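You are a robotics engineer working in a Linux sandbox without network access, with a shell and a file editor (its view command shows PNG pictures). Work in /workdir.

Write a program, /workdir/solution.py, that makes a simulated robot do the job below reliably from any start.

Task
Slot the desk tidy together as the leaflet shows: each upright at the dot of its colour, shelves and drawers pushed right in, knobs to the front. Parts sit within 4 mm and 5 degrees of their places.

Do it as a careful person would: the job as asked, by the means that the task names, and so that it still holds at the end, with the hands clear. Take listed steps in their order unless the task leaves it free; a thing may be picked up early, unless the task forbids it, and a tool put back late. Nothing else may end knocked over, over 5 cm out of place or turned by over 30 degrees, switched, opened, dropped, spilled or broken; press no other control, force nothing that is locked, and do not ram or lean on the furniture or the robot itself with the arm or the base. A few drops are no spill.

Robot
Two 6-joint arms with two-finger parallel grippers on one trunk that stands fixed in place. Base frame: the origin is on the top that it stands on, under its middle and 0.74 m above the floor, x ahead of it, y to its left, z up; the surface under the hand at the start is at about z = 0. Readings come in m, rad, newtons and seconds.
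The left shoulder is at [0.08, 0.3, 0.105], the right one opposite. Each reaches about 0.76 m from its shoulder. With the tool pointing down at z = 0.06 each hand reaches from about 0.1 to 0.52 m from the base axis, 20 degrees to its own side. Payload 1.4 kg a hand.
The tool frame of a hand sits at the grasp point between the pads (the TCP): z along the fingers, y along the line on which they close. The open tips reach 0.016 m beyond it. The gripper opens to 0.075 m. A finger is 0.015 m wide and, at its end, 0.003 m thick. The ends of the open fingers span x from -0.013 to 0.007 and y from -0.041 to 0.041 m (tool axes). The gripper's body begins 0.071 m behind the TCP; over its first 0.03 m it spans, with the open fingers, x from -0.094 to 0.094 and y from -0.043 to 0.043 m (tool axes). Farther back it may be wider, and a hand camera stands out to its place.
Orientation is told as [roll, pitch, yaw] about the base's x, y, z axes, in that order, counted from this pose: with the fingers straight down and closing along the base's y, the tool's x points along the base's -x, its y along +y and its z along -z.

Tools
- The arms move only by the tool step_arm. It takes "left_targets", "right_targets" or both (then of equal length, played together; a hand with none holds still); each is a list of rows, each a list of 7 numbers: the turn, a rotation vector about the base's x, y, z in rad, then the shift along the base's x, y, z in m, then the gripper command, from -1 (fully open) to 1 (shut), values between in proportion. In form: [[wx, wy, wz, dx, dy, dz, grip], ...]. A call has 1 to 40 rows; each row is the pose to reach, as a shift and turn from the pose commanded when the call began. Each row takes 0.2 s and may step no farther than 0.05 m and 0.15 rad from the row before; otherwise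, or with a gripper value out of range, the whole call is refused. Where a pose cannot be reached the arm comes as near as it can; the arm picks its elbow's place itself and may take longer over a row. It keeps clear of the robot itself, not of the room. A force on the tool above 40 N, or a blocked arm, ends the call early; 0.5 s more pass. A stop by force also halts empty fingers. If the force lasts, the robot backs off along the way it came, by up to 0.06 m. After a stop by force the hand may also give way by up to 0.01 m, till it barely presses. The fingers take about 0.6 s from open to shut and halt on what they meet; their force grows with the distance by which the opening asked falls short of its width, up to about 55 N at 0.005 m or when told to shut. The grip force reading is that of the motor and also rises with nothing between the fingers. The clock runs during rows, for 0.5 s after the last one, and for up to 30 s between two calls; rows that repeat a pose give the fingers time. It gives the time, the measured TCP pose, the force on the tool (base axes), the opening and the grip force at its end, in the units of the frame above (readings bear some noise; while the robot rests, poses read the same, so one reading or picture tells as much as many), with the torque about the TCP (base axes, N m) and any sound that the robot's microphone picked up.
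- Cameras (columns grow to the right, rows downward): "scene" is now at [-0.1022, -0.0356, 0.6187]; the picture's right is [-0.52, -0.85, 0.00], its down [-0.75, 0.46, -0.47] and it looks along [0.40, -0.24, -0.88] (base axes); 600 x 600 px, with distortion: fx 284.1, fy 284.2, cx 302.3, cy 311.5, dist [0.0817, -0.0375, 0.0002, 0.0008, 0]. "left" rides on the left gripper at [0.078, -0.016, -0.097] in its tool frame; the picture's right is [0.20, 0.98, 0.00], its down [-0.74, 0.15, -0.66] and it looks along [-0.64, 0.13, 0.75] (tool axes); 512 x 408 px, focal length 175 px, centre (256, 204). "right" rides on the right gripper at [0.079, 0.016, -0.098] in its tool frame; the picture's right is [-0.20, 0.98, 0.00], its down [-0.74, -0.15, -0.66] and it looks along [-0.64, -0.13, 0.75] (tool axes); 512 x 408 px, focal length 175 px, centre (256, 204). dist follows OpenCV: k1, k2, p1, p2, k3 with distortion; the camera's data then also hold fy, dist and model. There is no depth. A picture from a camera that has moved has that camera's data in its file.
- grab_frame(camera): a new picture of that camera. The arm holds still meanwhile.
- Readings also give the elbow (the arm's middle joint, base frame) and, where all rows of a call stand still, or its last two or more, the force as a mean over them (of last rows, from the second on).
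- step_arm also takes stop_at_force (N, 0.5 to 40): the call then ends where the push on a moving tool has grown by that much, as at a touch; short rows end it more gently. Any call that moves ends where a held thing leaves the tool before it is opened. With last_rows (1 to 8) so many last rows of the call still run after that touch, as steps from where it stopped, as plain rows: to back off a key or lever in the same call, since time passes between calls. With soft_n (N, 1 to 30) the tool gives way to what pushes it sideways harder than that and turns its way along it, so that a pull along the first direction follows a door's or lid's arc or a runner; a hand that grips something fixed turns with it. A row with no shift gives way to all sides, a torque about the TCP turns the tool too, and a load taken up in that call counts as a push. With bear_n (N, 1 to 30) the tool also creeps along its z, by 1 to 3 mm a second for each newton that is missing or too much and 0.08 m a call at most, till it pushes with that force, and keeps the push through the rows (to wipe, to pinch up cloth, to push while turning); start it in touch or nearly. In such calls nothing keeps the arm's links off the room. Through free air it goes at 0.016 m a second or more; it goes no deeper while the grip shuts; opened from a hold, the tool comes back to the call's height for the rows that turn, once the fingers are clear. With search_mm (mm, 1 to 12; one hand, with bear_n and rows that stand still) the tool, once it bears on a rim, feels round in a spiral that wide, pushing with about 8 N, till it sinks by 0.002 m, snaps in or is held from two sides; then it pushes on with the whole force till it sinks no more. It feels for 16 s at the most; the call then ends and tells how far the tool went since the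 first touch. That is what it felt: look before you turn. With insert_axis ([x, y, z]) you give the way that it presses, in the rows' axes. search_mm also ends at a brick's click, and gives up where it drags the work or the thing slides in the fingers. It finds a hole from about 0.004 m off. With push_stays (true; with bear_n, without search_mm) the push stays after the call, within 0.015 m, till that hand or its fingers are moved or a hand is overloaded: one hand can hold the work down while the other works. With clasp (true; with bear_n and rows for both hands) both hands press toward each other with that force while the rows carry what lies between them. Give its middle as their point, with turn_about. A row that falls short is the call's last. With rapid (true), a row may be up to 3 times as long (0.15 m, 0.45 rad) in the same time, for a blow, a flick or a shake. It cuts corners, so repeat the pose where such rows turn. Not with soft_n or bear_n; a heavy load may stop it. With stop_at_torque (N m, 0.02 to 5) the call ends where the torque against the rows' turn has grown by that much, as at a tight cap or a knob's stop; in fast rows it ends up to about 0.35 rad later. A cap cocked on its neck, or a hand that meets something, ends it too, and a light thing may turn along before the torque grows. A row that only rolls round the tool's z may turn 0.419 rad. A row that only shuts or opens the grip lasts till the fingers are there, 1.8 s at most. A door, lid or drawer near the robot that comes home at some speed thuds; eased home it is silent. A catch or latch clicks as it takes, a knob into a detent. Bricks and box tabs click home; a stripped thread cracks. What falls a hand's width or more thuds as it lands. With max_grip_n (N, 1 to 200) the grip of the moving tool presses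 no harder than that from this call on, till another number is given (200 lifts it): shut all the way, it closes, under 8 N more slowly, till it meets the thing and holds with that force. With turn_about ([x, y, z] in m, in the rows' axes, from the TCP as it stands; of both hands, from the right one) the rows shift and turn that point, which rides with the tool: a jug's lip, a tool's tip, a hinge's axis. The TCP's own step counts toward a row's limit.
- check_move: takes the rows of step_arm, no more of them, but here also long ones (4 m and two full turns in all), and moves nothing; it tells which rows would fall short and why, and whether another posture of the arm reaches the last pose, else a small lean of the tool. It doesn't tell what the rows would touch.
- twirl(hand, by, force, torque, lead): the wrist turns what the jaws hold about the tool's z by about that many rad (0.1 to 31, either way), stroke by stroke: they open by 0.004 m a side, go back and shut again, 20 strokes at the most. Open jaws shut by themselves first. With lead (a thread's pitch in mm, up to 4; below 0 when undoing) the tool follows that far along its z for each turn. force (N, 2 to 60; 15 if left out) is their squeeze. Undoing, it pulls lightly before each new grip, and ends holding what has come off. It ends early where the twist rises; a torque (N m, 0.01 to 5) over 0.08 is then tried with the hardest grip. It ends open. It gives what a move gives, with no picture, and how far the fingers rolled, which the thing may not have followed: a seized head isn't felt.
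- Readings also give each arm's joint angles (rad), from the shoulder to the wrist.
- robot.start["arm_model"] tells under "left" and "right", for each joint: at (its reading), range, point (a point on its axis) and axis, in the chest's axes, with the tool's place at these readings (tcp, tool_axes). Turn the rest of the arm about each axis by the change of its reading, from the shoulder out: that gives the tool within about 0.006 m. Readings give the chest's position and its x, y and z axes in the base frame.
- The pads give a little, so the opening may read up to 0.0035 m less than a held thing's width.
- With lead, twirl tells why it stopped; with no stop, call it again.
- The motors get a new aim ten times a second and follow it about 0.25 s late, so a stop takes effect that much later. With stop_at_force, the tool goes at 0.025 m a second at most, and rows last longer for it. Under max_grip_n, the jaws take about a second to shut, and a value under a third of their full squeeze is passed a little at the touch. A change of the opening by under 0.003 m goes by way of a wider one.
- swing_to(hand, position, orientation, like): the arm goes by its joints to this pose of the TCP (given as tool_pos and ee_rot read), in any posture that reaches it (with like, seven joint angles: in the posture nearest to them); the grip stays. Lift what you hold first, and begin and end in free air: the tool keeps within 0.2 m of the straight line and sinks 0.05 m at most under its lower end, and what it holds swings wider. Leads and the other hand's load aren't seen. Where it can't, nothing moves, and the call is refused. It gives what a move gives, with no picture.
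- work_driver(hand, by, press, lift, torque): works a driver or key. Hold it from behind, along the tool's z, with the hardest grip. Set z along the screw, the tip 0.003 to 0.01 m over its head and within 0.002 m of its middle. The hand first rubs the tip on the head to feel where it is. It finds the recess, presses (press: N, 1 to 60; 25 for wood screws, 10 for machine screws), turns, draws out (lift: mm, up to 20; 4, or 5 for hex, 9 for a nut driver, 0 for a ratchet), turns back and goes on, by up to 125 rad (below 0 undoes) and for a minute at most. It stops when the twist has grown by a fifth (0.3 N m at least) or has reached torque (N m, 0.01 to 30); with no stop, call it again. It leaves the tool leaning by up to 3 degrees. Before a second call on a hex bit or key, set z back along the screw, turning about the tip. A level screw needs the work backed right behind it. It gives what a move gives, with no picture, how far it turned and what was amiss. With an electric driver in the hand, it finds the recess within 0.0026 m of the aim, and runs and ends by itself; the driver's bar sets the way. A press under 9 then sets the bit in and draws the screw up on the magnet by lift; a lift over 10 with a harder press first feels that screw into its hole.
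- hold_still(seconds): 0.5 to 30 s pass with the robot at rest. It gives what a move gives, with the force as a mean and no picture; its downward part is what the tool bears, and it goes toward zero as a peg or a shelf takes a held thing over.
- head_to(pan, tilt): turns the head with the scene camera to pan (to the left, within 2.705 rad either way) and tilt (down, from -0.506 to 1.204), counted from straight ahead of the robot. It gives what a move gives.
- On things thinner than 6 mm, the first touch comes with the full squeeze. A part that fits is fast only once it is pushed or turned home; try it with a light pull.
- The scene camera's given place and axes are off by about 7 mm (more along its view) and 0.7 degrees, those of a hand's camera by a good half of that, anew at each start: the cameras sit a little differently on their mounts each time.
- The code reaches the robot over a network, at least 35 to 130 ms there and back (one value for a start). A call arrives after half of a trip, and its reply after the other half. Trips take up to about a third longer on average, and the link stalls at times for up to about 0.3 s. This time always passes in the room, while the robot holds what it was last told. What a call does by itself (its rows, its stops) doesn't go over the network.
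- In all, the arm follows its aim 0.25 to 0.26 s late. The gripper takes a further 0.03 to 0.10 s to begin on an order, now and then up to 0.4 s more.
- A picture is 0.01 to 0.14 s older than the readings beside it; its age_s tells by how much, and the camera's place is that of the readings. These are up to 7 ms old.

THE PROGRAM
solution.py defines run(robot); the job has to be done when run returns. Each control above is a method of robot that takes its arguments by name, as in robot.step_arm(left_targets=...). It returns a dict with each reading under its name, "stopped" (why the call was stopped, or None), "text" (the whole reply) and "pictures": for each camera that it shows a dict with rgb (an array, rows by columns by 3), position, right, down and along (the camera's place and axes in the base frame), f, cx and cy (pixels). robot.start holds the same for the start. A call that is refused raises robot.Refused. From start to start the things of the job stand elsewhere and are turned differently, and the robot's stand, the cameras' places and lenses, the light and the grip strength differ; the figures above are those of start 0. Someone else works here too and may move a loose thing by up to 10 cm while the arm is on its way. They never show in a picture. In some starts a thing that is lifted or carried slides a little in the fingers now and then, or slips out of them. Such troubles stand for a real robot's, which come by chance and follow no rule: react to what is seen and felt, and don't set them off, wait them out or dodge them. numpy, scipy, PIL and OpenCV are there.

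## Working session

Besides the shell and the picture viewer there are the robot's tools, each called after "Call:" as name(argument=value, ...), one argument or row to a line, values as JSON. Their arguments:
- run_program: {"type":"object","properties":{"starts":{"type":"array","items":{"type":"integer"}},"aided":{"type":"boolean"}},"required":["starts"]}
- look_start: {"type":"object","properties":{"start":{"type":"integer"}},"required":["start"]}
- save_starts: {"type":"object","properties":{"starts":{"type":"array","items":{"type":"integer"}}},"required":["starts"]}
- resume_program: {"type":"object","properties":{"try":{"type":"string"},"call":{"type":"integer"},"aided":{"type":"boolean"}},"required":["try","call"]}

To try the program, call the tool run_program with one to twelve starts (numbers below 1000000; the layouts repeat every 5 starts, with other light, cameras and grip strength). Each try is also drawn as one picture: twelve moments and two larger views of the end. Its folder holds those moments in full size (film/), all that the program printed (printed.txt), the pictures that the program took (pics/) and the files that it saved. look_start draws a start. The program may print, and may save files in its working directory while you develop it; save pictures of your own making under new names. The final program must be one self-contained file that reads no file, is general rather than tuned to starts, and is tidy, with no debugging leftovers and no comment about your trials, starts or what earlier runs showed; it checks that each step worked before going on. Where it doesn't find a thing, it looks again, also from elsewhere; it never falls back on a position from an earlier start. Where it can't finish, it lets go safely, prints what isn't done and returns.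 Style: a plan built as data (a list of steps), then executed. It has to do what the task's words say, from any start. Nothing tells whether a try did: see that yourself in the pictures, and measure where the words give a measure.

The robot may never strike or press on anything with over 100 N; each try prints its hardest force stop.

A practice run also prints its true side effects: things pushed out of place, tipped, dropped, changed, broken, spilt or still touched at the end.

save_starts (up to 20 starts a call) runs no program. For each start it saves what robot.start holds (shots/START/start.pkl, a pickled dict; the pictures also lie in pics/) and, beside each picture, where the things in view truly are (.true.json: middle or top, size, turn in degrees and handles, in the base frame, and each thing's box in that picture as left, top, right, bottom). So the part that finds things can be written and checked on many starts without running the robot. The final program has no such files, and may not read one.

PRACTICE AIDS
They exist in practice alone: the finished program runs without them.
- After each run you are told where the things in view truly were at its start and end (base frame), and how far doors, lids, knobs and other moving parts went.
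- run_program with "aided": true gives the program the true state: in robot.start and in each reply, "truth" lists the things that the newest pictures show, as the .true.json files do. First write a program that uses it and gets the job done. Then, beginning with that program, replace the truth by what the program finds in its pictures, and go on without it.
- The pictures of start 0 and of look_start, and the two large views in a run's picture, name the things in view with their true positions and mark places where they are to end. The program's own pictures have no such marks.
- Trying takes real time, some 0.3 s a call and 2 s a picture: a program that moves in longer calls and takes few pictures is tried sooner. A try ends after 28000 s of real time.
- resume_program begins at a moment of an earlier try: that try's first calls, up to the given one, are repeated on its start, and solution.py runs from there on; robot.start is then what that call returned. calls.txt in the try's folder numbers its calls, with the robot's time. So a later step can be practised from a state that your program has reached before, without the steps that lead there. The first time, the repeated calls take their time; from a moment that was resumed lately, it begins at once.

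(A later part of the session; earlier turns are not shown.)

```bash
cd /workdir; cat src/a_geom.py src/c_parts.py | head -230; sed -n 1,420p src/d_vision.py
```

```text
from contextlib import contextmanager, suppress
from dataclasses import dataclass, replace
from functools import cache, cached_property, partial
from itertools import cycle, islice, permutations, product
from operator import itemgetter

import cv2
import numpy as np
from scipy.spatial import ConvexHull
from scipy.spatial.transform import Rotation

MM = 0.001
DEG = np.pi / 180
HANDS = ("left", "right")
X, Y, Z = np.eye(3)


# ---------------------------------------------------------------- poses

def turn(vector):
    """Rotation matrix of a rotation vector."""
    return cv2.Rodrigues(np.array(vector, float))[0]


def turn_vector(matrix):
    """Rotation vector of a rotation matrix."""
    return Rotation.from_matrix(matrix[:3, :3]).as_rotvec()


def frame(rotation=None, origin=(0, 0, 0)):
    pose = np.eye(4)
    if rotation is not None:
        pose[:3, :3] = rotation
    pose[:3, 3] = origin
    return pose


def frames(rotations, origins):
    """Many poses at once."""
    poses = np.tile(np.eye(4), (len(origins), 1, 1))
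    poses[:, :3, :3], poses[:, :3, 3] = rotations, origins
    return poses


def shift(x=0.0, y=0.0, z=0.0):
    return frame(None, (x, y, z))


def spin(x=0.0, y=0.0, z=0.0):
    return frame(turn((x, y, z)))


def inverse(pose):
    return frame(pose[:3, :3].T, -pose[:3, :3].T @ pose[:3, 3])


def apply(pose, points):
    return np.asarray(points) @ pose[:3, :3].T + pose[:3, 3]


def apply_each(poses, points):
    """The points under each of many poses."""
    return points @ poses[:, :3, :3].transpose(0, 2, 1) + poses[:, None, :3, 3]


def twist_pose(twist):
    """Pose of six numbers: shift, then rotation vector."""
    return frame(turn(twist[3:]), twist[:3])


def pose_twist(pose):
    return np.r_[pose[:3, 3], turn_vector(pose)]


def at(x=0.0, y=0.0, z=0.0):
    """A shift given in mm."""
    return shift(x * MM, y * MM, z * MM)


def on_table(x, y, yaw):
    return frame(turn((0, 0, yaw)), (x, y, 0))


def heading(pose):
    return np.arctan2(pose[1, 0], pose[0, 0])


def flattened(pose):
    return on_table(*pose[:2, 3], heading(pose))


def turn_between(first, last):
    return norm(turn_vector(inverse(first) @ last))


def apart(first, last):
    """How far two poses are from each other, with a turn counted as the way of a point 0.1 m out."""
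    return norm(last[:3, 3] - first[:3, 3]) + 0.1 * turn_between(first, last)


def between(first, last, share):
    """The pose a share of the way along the straight line from first to last."""
    rotation = turn(share * turn_vector(last[:3, :3] @ first[:3, :3].T)) @ first[:3, :3]
    return frame(rotation, first[:3, 3] + share * (last[:3, 3] - first[:3, 3]))


def grid(*axes):
    """All combinations of the values of some axes, one to a row."""
    return np.stack(np.meshgrid(*axes, indexing="ij"), axis=-1).reshape(-1, len(axes))


def norm(vectors):
    return np.linalg.norm(vectors, axis=-1)


def cross(a, b):
    return np.stack([a[..., 1] * b[..., 2] - a[..., 2] * b[..., 1],
                     a[..., 2] * b[..., 0] - a[..., 0] * b[..., 2],
                     a[..., 0] * b[..., 1] - a[..., 1] * b[..., 0]], axis=-1)


# ---------------------------------------------------------------- the kit, in mm
# Each part's own frame is turned as it stands in the tidy: x to the right, y to the back, z up.

SLOT_X = {"red": -96.5, "yellow": -36.5, "green": 36.5, "blue": 96.5}
SHELF_LEVELS = (57.5, 102.0)
PANEL_Y, RAIL_Y, BOARD_Y = -39.3, 25.0, 45.3


def base_shape():
    edges = [-111] + [x + side for x in SLOT_X.values() for side in (-4.75, 4.75)] + [111]
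    solids = [block(-105, 105, -50, 50, 0, 5), block(-111, 111, -58, -36.2, 0, 20),
              block(-111, 111, 30.2, 42.1, 0, 20), block(-111, 111, 48.6, 58, 0, 20),
              block(-111, -80.2, 42.1, 48.6, 0, 20), block(80.2, 111, 42.1, 48.6, 0, 20)]
    solids += [block(left, right, -36.2, 30.2, 0, 20) for left, right in zip(edges[::2], edges[1::2])]
    return Shape(solids, [spot(circle(x, -52.6, 4.3), 2, 20, colour) for colour, x in SLOT_X.items()])


def upright_shape(colour, left, right):
    """left and right tell the grooves of each face: "panel", or the number of shelves."""
    profile = [(-36, 7), (-35, 6), (29, 6), (30, 7), (30, 20), (42, 20), (42, 148), (28.3, 148), (28.3, 134), (21.7, 134),
               (21.7, 148), (0, 148), (-16, 142.5), (-48, 117), (-48, 20), (-36, 20)]
    solids = [Prism(profile, 0, -1.5, 1.5)]
    for side, grooves in ((-1, left), (1, right)):
        if grooves == "panel":
            axis, cuts = 0, [PANEL_Y - 3.3, PANEL_Y + 3.3]
        else:
            axis, cuts = 1, [level + rise for level in SHELF_LEVELS[:grooves] for rise in (0, 6.6)]
        cuts = [-200] + cuts + [200]
        solids += [Prism(band(profile, axis, low, high), 0, 1.5 * side, 4.5 * side)
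                   for low, high in zip(cuts[::2], cuts[1::2])]
    marks = [spot(circle(3, 130, 8.5), 0, side, colour) for side in (-4.5, 4.5)]
    return Shape(solids, marks + [spot(rectangle(-3.8, 3.8, 0.5, 18), 2, 148, colour)])


def board_shape():
    return Shape([Prism(mirrored([(80, 6), (80, 20), (101, 20), (101, 124)]), 1, -3, 3, "board")])


def rail_shape():
    notch = [(-7.2, 0), (-4.8, 5), (-4.8, 14), (4.8, 14), (4.8, 5), (7.2, 0)]
    outline = [(SLOT_X[colour] + x, z) for colour in ("green", "blue") for x, z in notch]
    outline += [(111, 0), (111, 34), (105, 40)]
    outline += [(26 * np.cos(a), 41 + 26 * np.sin(a)) for a in np.linspace(-0.04, 1.4, 6)]
    ears = [spot(circle(x, 52.8, 4.8), 1, -3, "black") for x in (-15.2, 15.2)]
    return Shape([Prism(mirrored(outline), 1, -3, 3)], ears)


def panel_shape():
    outline = mirrored([(33, 0), (35, 2), (35, 74), (16, 74), (13.5, 68), (7.5, 63.3), (0, 62)])
    return Shape([Prism(outline, 1, -3, 3)], [spot(circle(0, 35, 20, 16), 1, -3, "yellow")])


def shelf_shape():
    return Shape([Prism(mirrored([(26.5, -45), (28.5, -43), (28.5, 43), (26.5, 45)]), 2, 0, 6)])


def drawer_shape(paint):
    solids = [block(-24.5, 24.5, -44, 44, 0, 3, paint), Prism(circle(0, 18, 6.5, 10), 1, -56, -51),
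              Prism(circle(0, 18, 3.5, 8), 1, -51, -44)]
    for side in (-1, 1):
        solids += [block(*sorted((21.5 * side, 24.5 * side)), -44, 44, 0, 35, paint),
                   block(-24.5, 24.5, *sorted((41 * side, 44 * side)), 0, 35, paint)]
    return Shape(solids)


def rest_shape():
    return Shape([block(-125, 125, y - 5, y + 5, 0, 14, "pine") for y in (-22, 22)])


# ---------------------------------------------------------------- the gripper, in mm in the tool's frame

def finger_lines(hand, opening):
    """The edges of the two fingers that stand out in the hand's own camera."""
    lines = []
    for near, (bend, top) in ((True, ((25.2, -53.8), -61.5)), (False, ((22.9, -48.5), -68))):
        outer = [(5.9, 2.7, 15), (5.9, 7.5, -11.7), (5.9, *bend), (5.9, bend[0], top)]
        outer += [(-24, bend[0], top)] * near
        side = -1 if near == (hand == "left") else 1
        lines += [[(x, side * (y + opening / MM / 2), z) for x, y, z in line]
                  for line in (outer, [(-5.3, -0.5, 14.9), (-48.4, 2.1, -32.2)])]
    return lines


def gripper_lumps(opening):
    """Corners of convex lumps that together cover the fingers and the gripper's body."""
    cuts = [(-6, 0, 3, 16), (-30, 1, 7.6, -12), (-66, 3, 25, -50), (-90, 4, 25.5, -68)]
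    lumps = []
    for side in (-1, 1):
        rings = [[(x, side * (y + opening / MM / 2), z) for x in (6, back) for y in (inner, outer)]
                 for back, inner, outer, z in cuts]
        lumps += [lower + upper for lower, upper in zip(rings, rings[1:])]
    lumps.append([(x, y, z) for x in (6, -94) for y in (-48, 48) for z in (-63, -100)])
    lumps.append([(x, y, z) for x in (-14, -74) for y in (-30, 30) for z in (-100, -165)])
    return np.array(lumps) * MM
# ---------------------------------------------------------------- pictures

TABLE = np.array([(0.05, -0.93), (0.56, 0.93)])
HEADINGS = np.arange(-84, 90, 12) * DEG
SURE, LIKELY = 0.72, 0.41


class View:
    """A picture with its lens, and the camera's pose as read and as believed."""

    def __init__(self, picture):
        self.rgb = cv2.GaussianBlur(picture["rgb"].astype(np.float32), (0, 0), 0.5)
        self.focal = np.array([picture["f"], picture.get("fy", picture["f"])])
        self.centre = np.array([picture["cx"], picture["cy"]]) - 0.5
        self.dist = np.array(picture.get("dist", np.zeros(5)), float)
        axes = Rotation.from_matrix(np.c_[picture["right"], picture["down"], picture["along"]])
        self.read = frame(axes.as_matrix(), picture["position"])
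        self.pose = self.read.copy()
        self.size = np.array(self.rgb.shape[1::-1])
        self.blind = np.zeros(self.rgb.shape[:2], bool)

    def pixels(self, points):
        """Where points given in the camera's frame fall in the picture."""
        flat = points[..., :2] / np.maximum(points[..., 2:], 1e-3)
        if self.dist.any():
            k1, k2, p1, p2, _ = self.dist
            x, y = flat[..., 0], flat[..., 1]
            r2 = np.minimum(x * x + y * y, 2.0)
            scale = 1 + k1 * r2 + k2 * r2 * r2
            flat = np.stack([x * scale + 2 * p1 * x * y + p2 * (r2 + 2 * x * x),
                             y * scale + 2 * p2 * x * y + p1 * (r2 + 2 * y * y)], axis=-1)
        return flat * self.focal + self.centre

    def pixels_per_mm(self, point):
        return MM * self.focal[0] / norm(self.pose[:3, 3] - point)

    def rays(self, pixels):
        """Directions in the camera's frame, with a depth of one."""
        flat = (np.asarray(pixels, float) - self.centre) / self.focal
        if self.dist.any():
            flat = cv2.undistortPoints(flat.reshape(-1, 1, 2), np.eye(3), self.dist).reshape(flat.shape)
        return np.concatenate([flat, np.ones(flat.shape[:-1] + (1,))], axis=-1)

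    def shows(self, pixels, border=2):
        inside = np.all((pixels > border) & (pixels < self.size - 1 - border), axis=-1)
        column, row = np.moveaxis(np.clip(np.round(pixels), 0, self.size - 1).astype(int), -1, 0)
        return inside & ~self.blind[row, column]

    def colours(self, pixels):
        mesh = pixels.reshape(len(pixels), -1, 2).astype(np.float32)
        found = cv2.remap(self.rgb, mesh, None, cv2.INTER_CUBIC, borderMode=cv2.BORDER_REPLICATE)
        return found.reshape(pixels.shape[:-1] + (3,))

    def covered(self, lumps, rim):
        """The pixels that convex lumps (sets of points in the base frame) cover, widened by a rim."""
        mask = np.zeros(self.blind.shape, np.uint8)
        for lump in lumps:
            local = apply(inverse(self.pose), lump)
            if local[:, 2].max() > 0.01:
                pixels = np.clip(self.pixels(local[local[:, 2] > 0.01]), -3000, 3000)
                cv2.fillConvexPoly(mask, cv2.convexHull(pixels.round().astype(np.int32)), 1)
        return cv2.dilate(mask, np.ones((2 * rim + 1,) * 2, np.uint8)) > 0

    @cached_property
    def likeness(self):
        """How much each pixel looks like each paint, with the light judged by the table's wood."""
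        tint = np.log(self.rgb + 8)
        wood = (np.diff(tint, axis=2) < -0.15).all(2) & ~self.blind
        if wood.sum() > 2000:
            tint += np.log(np.add(PAINTS["table"], 8)) - np.median(tint[wood], axis=0)
        likeness = []
        for name, rgb in PAINTS.items():
            miss = tint - np.log(np.add(rgb, 8), dtype=np.float32)
            light = miss.mean(2)
            hue = np.sum((miss - light[..., None]) ** 2, axis=2) / (0.12 if name in SLOT_X else 0.08) ** 2
            likeness.append(np.exp(-0.5 * (hue + ((light - np.clip(light, -1.1, 0.4)) / 0.15) ** 2)))
        return np.stack(likeness, axis=-1)

    def read_off(self, layers, points, hidden):
        """The values of some layers of this picture at points of the base frame; zero where these cannot be seen."""
        local = apply(inverse(self.pose), points)
        pixels = self.pixels(local)
        column, row = np.moveaxis(np.clip(np.round(pixels), 0, self.size - 1).astype(int), -1, 0)
        seen = (local[..., 2] > 0.03) & self.shows(pixels) & ~hidden[row, column]
        return layers[row, column] * seen[..., None]

    def likeness_at(self, points, hidden):
        return self.read_off(self.likeness, points, hidden)


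def sketch(bodies, eye, size=36):
    """The points that an eye sees on some bodies, their paints, and points on the table all round them."""
    corners = np.concatenate([apply(pose, shape.hull.corners) for shape, pose in bodies])
    shadow = eye + (corners - eye) * eye[2] / np.maximum(eye[2] - corners[:, 2:], 0.2 * eye[2])
    ground = grid(*np.linspace(shadow.min(0) - 0.02, shadow.max(0) + 0.02, size).T[:2], [0.0])
    reach, _, paint, _ = cast(bodies, eye, ground - eye)
    hit = paint >= 0
    near = cv2.dilate(hit.reshape(size, size).astype(np.uint8), np.ones((5, 5))).ravel() > 0
    random = np.random.default_rng(0)
    on, off = (random.permutation(np.flatnonzero(chosen))[:count] for chosen, count in ((hit, 140), (near & ~hit, 90)))
    return eye + (ground - eye)[on] * reach[on, None], paint[on], ground[off]


def colour_votes(likeness, paints, around):
    """How much the likenesses speak for paints at points on a thing, or for bare table at points around it."""
    table = likeness[..., PAINT_INDEX["table"]]
    if around:
        return table - likeness[..., np.setdiff1d(paints, PAINT_INDEX["pine"])].max(-1, initial=0)
    return np.take_along_axis(likeness, np.broadcast_to(paints, table.shape)[..., None], -1)[..., 0] - table


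def likely_spots(view, bodies, hidden, area, count):
    """The spots in an area of the table (two corners) at which the colours of rigidly joined bodies show best."""
    cell, pad = 8 * MM, 42
    xs, ys = (np.arange(round(low / cell) - pad, round(high / cell) + pad) * cell for low, high in zip(*area))
    points, paints, _ = sketch(bodies, np.array([0, -0.25, 0.7]))
    ring = sketch(bodies, 5 * Z)[2]
    levels = np.round(points[:, 2] / 0.012).astype(int)
    planes = {level: view.likeness_at(grid(xs, ys, [0.012 * level]).reshape(len(xs), len(ys), 3), hidden)
              for level in {0, *levels}}
    layers = {key: colour_votes(planes[key[0]], key[1], False) / len(points) for key in set(zip(levels, paints))}
    bare = np.maximum(*(colour_votes(planes[level], paints, True) for level in (0, levels.max())))
    maps = [layers[key] for key in zip(levels, paints)] + [bare / len(ring)] * len(ring)
    score = np.zeros((len(HEADINGS), len(xs) - 2 * pad, len(ys) - 2 * pad), np.float32)
    for total, yaw in zip(score, HEADINGS):
        cells = np.clip(np.round(apply(spin(z=yaw), np.r_[points, ring])[:, :2] / cell).astype(int), -pad, pad) + pad
        for layer, (i, j) in zip(maps, cells):
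            total += layer[i:i + total.shape[0], j:j + total.shape[1]]
    score, spots = score.max(0), []
    for _ in range(count):
        i, j = np.unravel_index(score.argmax(), score.shape)
< truncated lines 347-362 >
...ift(*moves[score.argmax()]) @ place))
    return sorted(places, key=lambda entry: -entry[0])[:count]


def evolve(merit, seeds, rounds):
    """The best amounts by some merit, drawn ever closer round the best so far; rounds gives (setting, draws)."""
    random, spread = np.random.default_rng(0), 1.0
    for setting, draws in rounds:
        tries = seeds[random.integers(len(seeds), size=draws)]
        tries = np.r_[seeds, 0 * seeds[:1], tries + spread * random.normal(size=tries.shape)]
        seeds, spread = tries[np.argsort(-merit(tries, setting))[:12]], spread * 0.42
    return seeds[0]


def likely_bearing(view, groups, twists):
    """The amounts of some twists of the camera with which groups of bodies best suit the picture's colours."""
    points, paints, ring = map(np.concatenate, zip(*[sketch(group, view.pose[:3, 3]) for group in groups]))

    def merit(tries, _):
        own, bare = (colour_votes(view.likeness_at(np.array([apply(screw(-twists @ amounts), dots) for amounts in tries]),
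                                                   view.blind), paints, around).sum(1)
                     for dots, around in ((points[::3], False), (ring[::3], True)))
        return own + bare - 0.5 * np.sum(tries ** 2, axis=1)

    paints = paints[::3]
    return evolve(merit, np.zeros((1, twists.shape[1])), [(None, 400)] * 4)


class Silhouette:
    """Tells for many poses how well a shape would cover what shows in its paints, apart from some known lumps."""

    def __init__(self, views, shape, lumps):
        self.shape, self.sheets = shape, []
        own, wood = [shape.paint, shape.prisms[-1].paint], [PAINT_INDEX["table"], PAINT_INDEX["pine"]]
        for view in views:
            votes = view.likeness[..., own].max(-1) - view.likeness[..., wood].max(-1) - 0.2
            self.sheets.append((view, votes[..., None], view.covered(lumps, 2)))

    def votes(self, points):
        return np.array([view.read_off(votes, points, hidden)[..., 0] for view, votes, hidden in self.sheets])

    def merit(self, poses, count):
        dots, normals = self.shape.hull.patches(count)
        points, normals = apply_each(poses, dots), normals @ poses[:, :3, :3].transpose(0, 2, 1)
        rays = np.array([points - view.pose[:3, 3] for view, _, _ in self.sheets])
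        facing = np.abs(np.sum(rays * normals, axis=-1)) / norm(rays)
        lowest = apply_each(poses, self.shape.hull.corners)[..., 2].min(1)
        return np.mean(facing * self.votes(points), axis=(0, 2)) - 5 * np.abs(lowest - np.clip(lowest, 0, 0.02))

    def refined(self, poses, spreads, kept):
        """The best of some poses and of others drawn ever closer round them."""
        random, middle = np.random.default_rng(0), self.shape.middle
        for spread in spreads:
            steps = spread * random.normal(size=(len(poses), 15, 6)).reshape(-1, 6)
            moves = frames(Rotation.from_rotvec(steps[:, 3:] / norm(middle - self.shape.bounds[0])).as_matrix(), steps[:, :3])
            poses = np.r_[poses, np.repeat(poses, 15, axis=0) @ shift(*middle) @ moves @ shift(*-middle)]
            poses = poses[np.argsort(-self.merit(poses, 150))[:kept]]
        return poses

    def likely_poses(self, area):
        """The best poses over an area of the table (two corners), with the shape also turned over in each way."""
        random, count, middle = np.random.default_rng(0), 20000, self.shape.middle
        spots = grid(*[np.arange(low, high, 0.008) for low, high in zip(*area)], np.arange(0.005, 0.1, 0.01))
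        chance = np.maximum(self.votes(spots).mean(0), 0.01) ** 4
        poses = frames(Rotation.random(count, random_state=0).as_matrix(),
                       random.choice(spots, count, p=chance / chance.sum())) @ shift(*-middle)
        lowest = apply_each(poses, self.shape.hull.corners)[..., 2].min(1)
        poses[:, 2, 3] += np.clip(lowest, 0, 0.02) - lowest
        poses = self.refined(poses[np.argsort(-self.merit(poses, 40))[:200]], (0.01, 0.006), 100)
        for _ in range(4):
            for start in self.shape.flips(poses[0]):
                yield self.refined(start[None], (0.006, 0.004, 0.002, 0.001), 8)[0]
            corners = np.sort(apply_each(poses, grid(*self.shape.bounds.T)), axis=1)
            poses = poses[np.argsort(np.abs(corners - corners[0]).mean((1, 2)) < 0.008, kind="stable")]


def freedom(pivot, shifts_mm, turns_deg):
    """Twists (columns) for shifts along and turns about the axes of a pivot pose, each one spread large."""
    axes, origin = pivot[:3, :3].T, pivot[:3, 3]
    twists = np.r_[np.c_[axes, 0 * axes] * MM, np.c_[cross(origin, axes), axes] * DEG]
    spreads = np.r_[np.broadcast_to(shifts_mm, 3), np.broadcast_to(turns_deg, 3)].astype(float)
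    return (twists * spreads[:, None])[spreads > 0].T


def screw(twist):
    """The motion that a twist leads to."""
    move, rotation = twist[:3], twist[3:]
    bent = cross(rotation, move)
    return frame(turn(rotation), move + bent / 2 + cross(rotation, bent) / 6)


def unscrew(motion):
    """The twist that leads to a small motion."""
    rotation = turn_vector(motion)
    return np.r_[motion[:3, 3] - cross(rotation, motion[:3, 3]) / 2, rotation]


class Outline:
    """The visible edge points of some bodies in a view, and the picture's edges found across each."""

    def __init__(self, view, bodies, others, reach):
        eye = inverse(view.pose)
        bodies = [(shape, eye @ pose) for shape, pose in bodies]
        scene = bodies + [(shape, eye @ pose) for shape, pose in others]
        points = np.concatenate([apply(pose, shape.points) for shape, pose in bodies])
        tangents = np.concatenate([shape.tangents @ pose[:3, :3].T for shape, pose in bodies])
        pixels = view.pixels(points)
        along = view.pixels(points + tangents * Shape.SPACING) - pixels
        length = norm(along) + 1e-9
        thinned = np.diff(np.floor(np.cumsum(np.minimum(length / 2.5, 1))), prepend=0) > 0
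        keep = np.flatnonzero(thinned & (points[:, 2] > 0.03) & view.shows(pixels))
        keep = keep[(1 - cast(scene, np.zeros(3), points[keep])[0]) * norm(points[keep]) < 0.4 * MM]
        self.view, self.count = view, len(keep)
        self.points, self.pixels = points[keep], pixels[keep]
        along = along[keep] / length[keep, None]
        self.normals = along[:, ::-1] * (1, -1)
        if self.count:
            self.find_edges(along, self.expected_contrast(scene, eye), reach)

    def expected_contrast(self, scene, eye):
        """The change of log colour across each edge; none where the background is unknown."""
        up, height = eye[:3, 2], self.view.pose[2, 3]
        rays = self.view.rays(np.r_[self.pixels + 0.6 * self.normals, self.pixels - 0.6 * self.normals])
        _, normal, paint, _ = cast(scene, np.zeros(3), rays)
        colour = PAINT_RGB[paint] * (0.58 + 0.42 * np.maximum(normal @ up, -0.3))[:, None]
        ground = apply(self.view.pose, rays * (height / np.maximum(-rays @ up, 1e-6))[:, None])
        on_top = (paint < 0) & np.all((ground[:, :2] > TABLE[0]) & (ground[:, :2] < TABLE[1]), axis=1)
        colour[paint < 0] = np.nan
        colour[on_top] = PAINTS["table"]
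        return np.nan_to_num(np.log(colour[:self.count] / colour[self.count:]))

    def find_edges(self, along, contrast, reach):
        steps = np.arange(-reach - 1, reach + 1.01, 0.5)
        lines = self.pixels[:, None] + steps[None, :, None] * self.normals[:, None]
        colour = np.maximum(sum(self.view.colours(lines + k * along[:, None]) for k in (-1, 0, 1)) / 3, 0)
        slope = norm(colour[:, 2:] - colour[:, :-2]) * self.view.shows(lines[:, 1:-1], 0)
        before, peak, after = slope[:, :-2], slope[:, 1:-1], slope[:, 2:]
        place = steps[2:-2] + 0.25 * (after - before) / np.maximum(2 * peak - before - after, 1e-6)
        size = peak * 170 / (colour[:, 2:-2].mean(2) + 35)
        strength = np.where((peak >= before) & (peak > after) & (peak > 3.5), 1 - 150 / (size ** 2 + 150), 0)
        change = np.log((colour[:, 4:] + 8) / (colour[:, :-4] + 8))
        light = contrast.mean(1, keepdims=True)
        hue = norm(contrast - light)[:, None]
        same_hue = np.clip(np.einsum("nsc,nc->ns", change, contrast - light) / (0.2 * hue ** 2 + 1e-9), 0, 1)
        same_light = (change.sum(2) * light > 0) | (np.abs(light) < np.where(hue > 0.2, 0.6, 0.3))
        strength *= np.where(hue > 0.2, same_hue, 1) * same_light
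        best = np.argsort(-strength, axis=1)[:, :2 + reach // 2]
        self.weight = np.clip(np.hypot(hue / 0.45, light / 0.7), 0.2, 1)[:, 0]
        self.strength = np.take_along_axis(strength, best, 1)
        self.offset = np.where(self.strength > 0, np.take_along_axis(place, best, 1), 1e3)

    def travel(self, motion):
        """How far each point goes across its edge, in pixels, if the bodies move so in the camera's frame."""
        return np.sum((self.view.pixels(apply(motion, self.points)) - self.pixels) * self.normals, axis=1)

    def slopes(self, twists):
        return np.stack([self.travel(screw(twist * 0.01)) * 100 for twist in twists.T], axis=1)

    def support(self, travel, width):
        """Each point's best edge: how well it fits, and how far off it lies."""
        miss = self.offset - travel[:, None]
        match = self.strength * np.exp(-0.5 * (miss / width) ** 2)
        best = match.argmax(1)
        rows = np.arange(self.count)
        return match[rows, best], miss[rows, best]

    def search(self, twists, reach, start):
        """The amounts of the twists that lay the most points on edges."""
        slopes = self.slopes(twists).astype(np.float32)
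        steps = np.arange(-reach - 1, reach + 1.01, 0.5)
        rows = (np.arange(self.count) * len(steps)).astype(np.int32)

        def merit(tries, width):
            match = self.strength[:, None] * np.exp(-0.5 * ((self.offset[:, None] - steps[:, None]) / width) ** 2)
            table = (match.max(2) * self.weight[:, None]).ravel()
            cells = np.clip(2 * (tries.astype(np.float32) @ slopes.T + reach + 1) + 0.5, 0, len(steps) - 1)
            score = table[cells.astype(np.int32) + rows].sum(1) / self.weight.sum()
            return score - 0.004 * np.sum((tries + start) ** 2, axis=1)

        return evolve(merit, -start[None], ((2.0, 2500), (1.6, 800), (1.2, 600), (0.9, 500), (0.8, 400)))


class HeldOutline(Outline):
    """The outline of a part in the fingers: its shading is unknown, and its few cross edges tell the most."""

    def expected_contrast(self, scene, eye):
        return np.zeros((self.count, 3))

    def find_edges(self, along, contrast, reach):
        super().find_edges(along, contrast, reach)
        rarity = np.sum((self.normals @ self.normals.T) ** 8, axis=1) ** -0.75
        self.weight = 0.6 * rarity / rarity.mean()


class ShadedOutline(Outline):
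    """The outline of a part in the tidy, where shadows may turn light and dark round."""

    def expected_contrast(self, scene, eye):
        contrast = super().expected_contrast(scene, eye)
        return contrast - 0.5 * contrast.mean(1, keepdims=True)


class Fit:
    """Lays the edges of rigidly joined bodies on those of a picture.

    twists (base frame) tell how the bodies may lie off their given poses. motion is the correction,
    quality the share of the visible outline that was found, and count the number of points on it.
    """

    def __init__(self, view, bodies, twists, others=(), reach=10, traced=Outline):
        eye = inverse(view.pose)
        rotation = eye[:3, :3]
        turns = rotation @ twists[3:]
        local = np.r_[rotation @ twists[:3] + cross(eye[:3, 3], turns.T).T, turns]
        self.amounts = np.zeros(twists.shape[1])
        self.motion, self.quality, self.count = np.eye(4), 0.0, 0
        self.doubt = twists @ twists.T
        for span in ([reach] if reach > 3 else []) + [3, 2]:
            outline = traced(view, [(shape, self.motion @ pose) for shape, pose in bodies], others, span)
            if outline.count < 12:
                self.quality = 0.0
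                return
            step = outline.search(local, span, self.amounts) if span > 3 else 0 * self.amounts
            slopes = outline.slopes(local)
            for width in (1.0, 0.8, 0.6, 0.5) if span > 2 else (0.5, 0.45, 0.4):
                match, miss = outline.support(outline.travel(screw(local @ step)), width)
                weighted = slopes.T * match * outline.weight / 0.6 ** 2
                firmness = weighted @ slopes + np.eye(len(step))
                step = step + np.linalg.solve(firmness, weighted @ np.clip(miss, -3, 3) - self.amounts - step)
            self.amounts = self.amounts + step
            self.motion = screw(twists @ step) @ self.motion
        match, _ = outline.support(outline.travel(screw(local @ step)), 0.8)
        self.outline, self.match, self.count = outline, match, outline.count
        self.quality = np.average(match, weights=outline.weight)
        self.doubt = twists @ np.linalg.solve(firmness, twists.T)

    @property
    def is_likely(self):
        """Whether more of the outline was found than chance gives; a long outline gains less by chance."""
        return self.quality > np.interp(self.count, (400, 800), (0.41, 0.3))


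def mark_votes(view, shape, pose):
    """How well the picture shows the right paints in the direction of a body's middle and of its marks."""
    marks = [prism.inner_points() for prism in shape.prisms if prism.paint != shape.paint]
    points, eye = apply(pose, np.vstack([shape.middle, *marks])), view.pose[:3, 3]
    return colour_votes(view.likeness_at(points, view.blind), cast([(shape, pose)], eye, points - eye)[2], False).mean()


def likely_lie(views, body, others, lumps, area):
    """The share found of the outline of a body that has tumbled from its pose, and the pose that suits best."""
    shape, before = body
    silhouette = Silhouette(views, shape, lumps)

    def judged(pose):
        plainest = sorted(views, key=lambda view: Outline(view, [(shape, pose)], others, 2).count)[-2:]
        qualities = []
        for view, spread in zip(cycle(plainest), (6, 4, 2, 2)):
            pivot = pose @ shift(*shape.middle)
            fit = Fit(view, [(shape, pose)], freedom(pivot, spread, spread), others,
                      round(4 + 2.5 * spread * view.pixels_per_mm(pivot[:3, 3])))
            pose = fit.motion @ pose if fit.quality > LIKELY else pose
            qualities.append(fit.quality)
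        quality, marks = np.mean(qualities[2:]), np.mean([mark_votes(view, shape, pose) for view in views])
        score = quality + 0.3 * marks + silhouette.merit(pose[None], 150)[0] - 0.03 * turn_between(before, pose)
        debug("   lie", round(score, 2), np.round(qualities, 2), round(marks, 2), tw(pose @ shift(*shape.middle)))
        return score, quality, pose

    best = max(map(judged, [before, *silhouette.likely_poses(area)]), key=itemgetter(0))[2]
    return max(map(judged, shape.flips(best)), key=itemgetter(0))[1:]
```

```bash
cd /workdir; cat src/e_kin.py src/f_room.py
```

```text
# ---------------------------------------------------------------- the arm's geometry

JOINT_RANGE = np.array([[-2.583, -1.536, 0.035, -1.536, 0.035, -2.06], [3.019, 2.06, 3.054, 1.536, 3.107, 2.06]])
JOINT_LEVER = np.array([0.4, 0.45, 0.4, 0.28, 0.22, 0.12])
TOOL_DOWN = np.diag([-1.0, 1.0, -1.0])
UPPER_ARM, FOREARM, WRIST_DROP = 0.264, np.array([0.245, 0.0, 0.06]), 0.074
TOOL_FROM_WRIST = np.array([0.044, 0.0, 0.1662])
HAND_WEIGHT_AT = np.array([-0.056, 0.0, -0.107, 1.0])
FRICTION = np.array([3.5, 8.1, 8.4, 11.1, 9.7, 9.5]) * 1e-3
FRICTION_PER_LEVER = np.array([0, 23.5, 23.5, 42, 42, 42]) * 1e-3
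STIFFNESS = np.array([80, 80, 80, 10, 10, 10.0])
HOME = np.array([0.02, 0.43, 1.33, 1.39, 1.57, 0.02])
COLUMN = Hull(np.r_[grid((-90, 55), (-55, 55), (-105, 35)), grid([85], (-25, 25), (-105, -5))] * MM)


def about(axis, angles):
    """Rotation matrices about one of the three axes."""
    first, second = (axis + 1) % 3, (axis + 2) % 3
    matrix = np.zeros(np.shape(angles) + (3, 3))
    matrix[..., axis, axis] = 1
    matrix[..., first, first] = matrix[..., second, second] = np.cos(angles)
    matrix[..., second, first] = np.sin(angles)
    matrix[..., first, second] = -np.sin(angles)
    return matrix


class Linkage:
    """Six joint readings to a tool pose and back, for one or many at a time.

    The joints truly stand off their readings by offsets. The tool's place is read about right in the HOME
    posture all the same, so the foot shifts to make up for them there.
    """

    def __init__(self, hand):
        self.side = 1 if hand == "left" else -1
        self.foot, self.offsets = np.array([0.06, 0.3 * self.side, 0.105]), np.zeros(6)

    @property
    def column(self):
        return COLUMN, shift(*self.foot)

    def correct(self, amounts):
        """Adds to the offsets (six amounts, degrees) and to the tool's misplacement at HOME (three, mm)."""
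        before = self.pose(HOME)
        self.offsets = self.offsets + amounts[:6] * DEG
        self.foot = self.foot + (before - self.pose(HOME))[:3, 3] + amounts[6:] * MM

    def corrections(self, joints):
        """How the hand moves for each amount of a correction (columns)."""
        twists, at_home = self.twists(joints), self.twists(HOME)
        twists[:3] -= at_home[:3] + cross(at_home[3:].T, self.pose(HOME)[:3, 3]).T
        return np.c_[twists * DEG, np.eye(6, 3) * MM]

    def unfold(self, joints):
        """The tool's pose, and the places of the shoulder, the elbow and the two wrist joints."""
        q = np.moveaxis(joints + self.offsets, -1, 0)
        swung = about(2, -self.side * q[0])
        wrist = swung @ about(1, q[1] + q[2] + q[3] - np.pi)
        places = [self.foot + 0.02 * swung[..., 0]]
        places.append(places[-1] + UPPER_ARM * (swung @ about(1, q[1]))[..., 2])
        places.append(places[-1] + swung @ about(1, q[1] + q[2] - np.pi / 2) @ FOREARM)
        places.append(places[-1] - WRIST_DROP * wrist[..., 2])
        pose = np.zeros(q.shape[1:] + (4, 4))
        pose[..., :3, :3] = wrist @ about(0, self.side * (q[4] - np.pi / 2)) @ about(2, self.side * q[5]) @ TOOL_DOWN
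        pose[..., :3, 3] = places[-1] + pose[..., :3, :3] @ TOOL_FROM_WRIST
        pose[..., 3, 3] = 1
        return pose, np.stack(places, axis=-2)

    def pose(self, joints):
        return self.unfold(joints)[0]

    def twists(self, joints):
        """How the hand moves for a small turn of each joint (columns)."""
        change = (self.pose(joints + 1e-6 * np.eye(6)) @ inverse(self.pose(joints)) - np.eye(4)) / 1e-6
        return change[:, [0, 1, 2, 2, 0, 1], [3, 3, 3, 1, 2, 0]].T

    def levers(self, joints, point):
        """How a point of the tool moves for a small turn of each joint (columns)."""
        twists = self.twists(joints)
        return twists[:3] + cross(twists[3:].T, apply(self.pose(joints), point)).T

    def friction(self, joints):
        """By how much each joint's command has to lead it: the more, the more of the arm's weight it bears."""
        poses, places = self.unfold(joints + 1e-6 * np.eye(7, 6))
        heights = poses[:, 2] @ HAND_WEIGHT_AT + 1.1 * places[:, 1, 2]
        return FRICTION + FRICTION_PER_LEVER * np.abs(heights[:6] - heights[6]) / 1e-6

    def joints(self, pose):
        """The joint readings at a pose; not-a-number where the arm is too short."""
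        wrist = pose[..., :3, 3] - pose[..., :3, :3] @ TOOL_FROM_WRIST - self.foot
        swing = np.arctan2(wrist[..., 1], wrist[..., 0])
        local = about(2, -swing) @ pose[..., :3, :3] @ TOOL_DOWN
        pitch = np.arctan2(local[..., 0, 2], local[..., 2, 2])
        out = norm(wrist[..., :2]) - 0.02 + WRIST_DROP * np.sin(pitch)
        up = wrist[..., 2] + WRIST_DROP * np.cos(pitch)
        span, lower = np.hypot(out, up), norm(FOREARM)
        with np.errstate(invalid="ignore"):
            shoulder = np.arctan2(out, up) - np.arccos((UPPER_ARM ** 2 + span ** 2 - lower ** 2) / (2 * UPPER_ARM * span))
            elbow = np.arccos((span ** 2 - UPPER_ARM ** 2 - lower ** 2) / (2 * UPPER_ARM * lower))
        elbow = elbow + np.arctan2(FOREARM[2], FOREARM[0])
        return np.stack([-self.side * swing, shoulder, elbow, pitch + np.pi - shoulder - elbow,
                         np.pi / 2 - self.side * np.arcsin(np.clip(local[..., 1, 2], -1, 1)),
                         self.side * np.arctan2(local[..., 1, 0], local[..., 1, 1])], axis=-1) - self.offsets

    def eased(self, pose, room=0.06):
        """The pose, leaned more or less outward about its tool point, as little as gives the joints some room."""
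        outward = (pose[:3, 3] - self.foot) * (1, 1, 0)
        axes = about(2, np.array([0, 40, -40]) * DEG) @ cross(outward, Z) / norm(outward)
        poses = np.array([frame(turn(axis * lean * DEG) @ pose[:3, :3], pose[:3, 3]) for lean in range(21) for axis in axes])
        return poses[np.argmax(np.minimum(leeway(self.joints(poses)), room))]


def leeway(joints):
    """How far the nearest joint is from the end of its travel or the arm from full stretch, in rad."""
    room = np.minimum(joints - JOINT_RANGE[0], JOINT_RANGE[1] - joints)
    room[..., 2] = np.minimum(room[..., 2], joints[..., 2] - 0.5)
    return np.nan_to_num(room.min(-1), nan=-1.0)


# ---------------------------------------------------------------- the things on the table, and ways round them

class Ground:
    """The carrier of a part that lies as it fell."""

    pose = np.eye(4)


class Thing:
    """Something that stands on the table, sits in another thing, is held by an arm or lies on the Ground.

    seat is its pose in its carrier, or as the last picture showed it; place is the best guess from all
    pictures of where it stands on the table.
    """

    def __init__(self, name, shape):
        self.name, self.shape = name, shape
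        self.carrier, self.seat, self.place = None, None, None

    def put(self, carrier, seat):
        self.carrier, self.seat = carrier, seat
        self.place = flattened(seat) if carrier is None else None

    def correct(self, amounts):
        if self.place is not None:
            self.put(None, screw(self.twists @ amounts) @ self.place)

    @property
    def twists(self):
        return freedom(self.place, (1, 1, 0), (0, 0, 1))

    @property
    def pose(self):
        return self.seat if self.carrier is None else self.carrier.pose @ self.seat

    @property
    def root(self):
        return self.carrier.root if isinstance(self.carrier, Thing) else self

    @property
    def middle(self):
        return apply(self.pose, self.shape.middle)

    @property
    def corners(self):
        return apply(self.pose, self.shape.hull.corners)

    @property
    def body(self):
        return self.shape, self.pose

    @property
    def obstacle(self):
        return self.shape.hull, self.pose


def rod(first, last, radius):
    """A hull round a straight stretch."""
    ball = np.r_[np.eye(3), -np.eye(3), grid(*[(-0.6, 0.6)] * 3)] * radius
    return Hull(np.r_[first + ball, last + ball])


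LINK_RADIUS, CAMERA_RADIUS, FAR = 0.045, 0.022, 0.04
CAMERA_STALK = np.array([-0.02, 0, -0.13])
TRUNK = [rod(0 * Z, 0.04 * Z, 0.06), rod(0.04 * Z, np.array([-0.12, 0, 0.6]), 0.04)]
WALL = Hull(grid((0.72, 0.9), (-1.5, 1.5), (0, 1.5)))
UNSEEN = Hull(grid((0.15, 0.55), (-1, 1), (0, 0.15)))
LEAFLET_PROFILE = ((0.505, 0), (0.6, 0.27), (0.8, 0.27), (0.8, 0))


def leaflet_zone(right, left):
    """The room that the leaflet would take along a stretch of the table's back."""
    return Hull(np.array([(x, y, z) for x, z in LEAFLET_PROFILE for y in (right, left)]))


def leaflet_zones(view):
    """The zones at the table's back where a picture does not show bare wood."""
    ys = np.arange(-1, 1, 0.02)
    wood = view.likeness_at(grid(np.arange(0.55, 0.68, 0.02), ys, [0.0]), view.blind)[:, PAINT_INDEX["table"]]
    covered = np.sort(wood.reshape(-1, len(ys)), axis=0)[-2] < 0.5
    ends = np.flatnonzero(np.diff(np.r_[0, covered, 0])).reshape(-1, 2)
    return [leaflet_zone(ys[first] - 0.05, ys[last - 1] + 0.05) for first, last in ends]


@cache
def gripper_hulls(opening_mm):
    return [Hull(lump) for lump in gripper_lumps(opening_mm * MM)]


@cache
def gripper_skin(opening_mm):
    """Points all over the fingers and the gripper's body, in the tool's frame."""
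    return np.concatenate([hull.dots((7 if hull.bounds[0, 2] > -0.07 else 16) * MM) for hull in gripper_hulls(opening_mm)])


def gaps_to(obstacles, points, radius=0):
    """For each of some (hull, pose) pairs: the least distance to each row of points with their radii."""
    gaps, radius = np.full((len(obstacles), len(points)), FAR), np.broadcast_to(radius, points.shape[1])
    by_axis = np.ascontiguousarray(np.moveaxis(points, -1, 0), np.float32)
    reach = (radius + FAR).astype(np.float32)
    for least, (hull, pose) in zip(gaps, obstacles):
        corners, inside = apply(pose, hull.corners).astype(np.float32), True
        for values, low, high in zip(by_axis, corners.min(0), corners.max(0)):
            inside = inside & (values > low - reach) & (values < high + reach)
        row, point = np.nonzero(inside)
        if len(row):
            np.minimum.at(least, row, hull.distance(apply(inverse(pose), points[row, point])) - radius[point])
    return gaps


class Sweep:
    """How near an arm, with its fingers at some opening and its load, comes to the table and some obstacles."""

    def __init__(self, arm, obstacles, opening, load=()):
        self.link, self.obstacles = arm.link, obstacles
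        skin = [gripper_skin(round(opening / MM))] + [apply(seat, shape.hull.dots(12 * MM)) for shape, seat in load]
        self.skin = np.concatenate(skin + [np.linspace(arm.mount[:3, 3], CAMERA_STALK, 4)])
        self.radius = np.r_[np.zeros(len(self.skin) - 4), [CAMERA_RADIUS] * 4, [LINK_RADIUS] * 13]

    def gaps(self, joints):
        """The distances to each obstacle, the arm's own column and the table (rows), for rows of joint angles."""
        pose, places = self.link.unfold(joints)
        steps = np.linspace(0, 1, 6)[:, None]
        points = np.concatenate([apply_each(pose, self.skin),
                                 places[:, :1] + steps[1:] * (places[:, 1:2] - places[:, :1]),
                                 places[:, 1:2] + steps * (places[:, 2:3] - places[:, 1:2]),
                                 places[:, 3:], (places[:, 2:3] + places[:, 3:]) / 2], axis=1)
        own = gaps_to([self.link.column], points[:, :len(self.skin)], self.radius[:len(self.skin)])
        return np.vstack([gaps_to(self.obstacles, points, self.radius), own, (points[..., 2] - self.radius).min(1) + 2 * MM])

    def exits(self, joints):
        """Joint angles on straight lines out from a pose: up, and along the gap between the fingers."""
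        pose = self.link.pose(joints)
        along = cross(pose[:3, 1], Z)
        poses = [shift(*far * (ahead * along + up * Z)) @ pose @ spin(y=far * lean)
                 for ahead, up in ((0, 1), (1, 0.1), (-1, 0.1), (0.7, 0.7), (-0.7, 0.7))
                 for far in (0.04, 0.1) for lean in (-3, 0, 3)]
        joints = self.link.joints(np.array(poses))
        return joints[leeway(joints) > 0]


class Route:
    """A search for a way through joint space that keeps a margin, or less from what is near at its ends."""

    def __init__(self, sweep, first, last, margin):
        self.sweep, self.ends, self.margin = sweep, np.array([first, last]), margin
        gaps = sweep.gaps(self.ends)
        self.end_margins = np.minimum(gaps - 3 * MM, gaps / 2)[:, None]
        self.random = np.random.default_rng(0)

    def is_free(self, joints):
        margins = self.end_margins + 0.08 * norm((joints[:, None] - self.ends) * JOINT_LEVER)
        return np.all(self.sweep.gaps(joints) >= np.minimum(margins.min(-1), self.margin), axis=0)

    def joins(self, first, last):
        line = np.linspace(first, last, 2 + int(np.abs(last - first) @ JOINT_LEVER / 0.02))
        return self.is_free(line[2::5]).all() and self.is_free(line).all() if len(line) > 8 else self.is_free(line).all()

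    def grow(self, tree):
        """Adds free branches to a tree, which is a list of ways from its root."""
        tips, count = np.array([way[-1] for way in tree]), 24
        chosen = self.random.integers(len(tree))
        line = self.ends[0] + self.random.uniform(0, 1, (count, 1)) * (self.ends[1] - self.ends[0])
        aims = np.r_[line + self.random.normal((0, -0.3, -0.2, -0.2, 0, 0), (0.4, 0.4, 0.4, 0.6, 0.3, 0.4), (count, 6)),
                     self.sweep.exits(tips[chosen])[::1 if len(tree) == 1 else 2]]
        parents = norm((aims[:, None] - tips) * JOINT_LEVER).argmin(1)
        parents[count:] = chosen
        steps = np.clip(aims, JOINT_RANGE[0] + 0.04, JOINT_RANGE[1] - 0.04) - tips[parents]
        steps *= np.minimum(1, 0.2 / (np.abs(steps) @ JOINT_LEVER + 1e-9))[:, None]
        lines = tips[parents, None] + np.linspace(0.1, 1, 10)[:, None] * steps[:, None]
        reached = self.is_free(lines.reshape(-1, 6)).reshape(-1, 10).cumprod(1).sum(1)
        grown = [tree[parent] + [line[free - 1]] for parent, line, free in zip(parents, lines, reached) if free > 2]
        tree += grown
        return grown

    def shortened(self, way):
        for _ in range(3):
            points = [*np.linspace(way[:-1], way[1:], 3, endpoint=False, axis=1).reshape(-1, 6), way[-1]]
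            way, here = [points[0]], 0
            while here < len(points) - 1:
                here = next((k for k in range(len(points) - 1, here + 1, -1) if self.joins(points[here], points[k])), here + 1)
                way.append(points[here])
            way = way[::-1]
        return way[::-1]

    def corners(self, rounds):
        """The corners of a free way, or None."""
        if self.joins(*self.ends):
            return self.ends
        trees = [[[end]] for end in self.ends]
        for side in islice(cycle((0, 1)), rounds):
            grown, others = self.grow(trees[side]), trees[1 - side]
            tips = np.array([way[-1] for way in others])
            for near in [grown[index] for index in self.random.permutation(len(grown))[:8]]:
                far = others[np.argmin(norm((tips - near[-1]) * JOINT_LEVER) + self.random.uniform(0, 0.15, len(tips)))]
                if self.joins(near[-1], far[-1]):
                    return self.shortened((near + far[::-1])[::1 - 2 * side])
        debug("route failed", self.margin, self.end_margins.min(0), [len(tree) for tree in trees], *self.ends)
        return None
```

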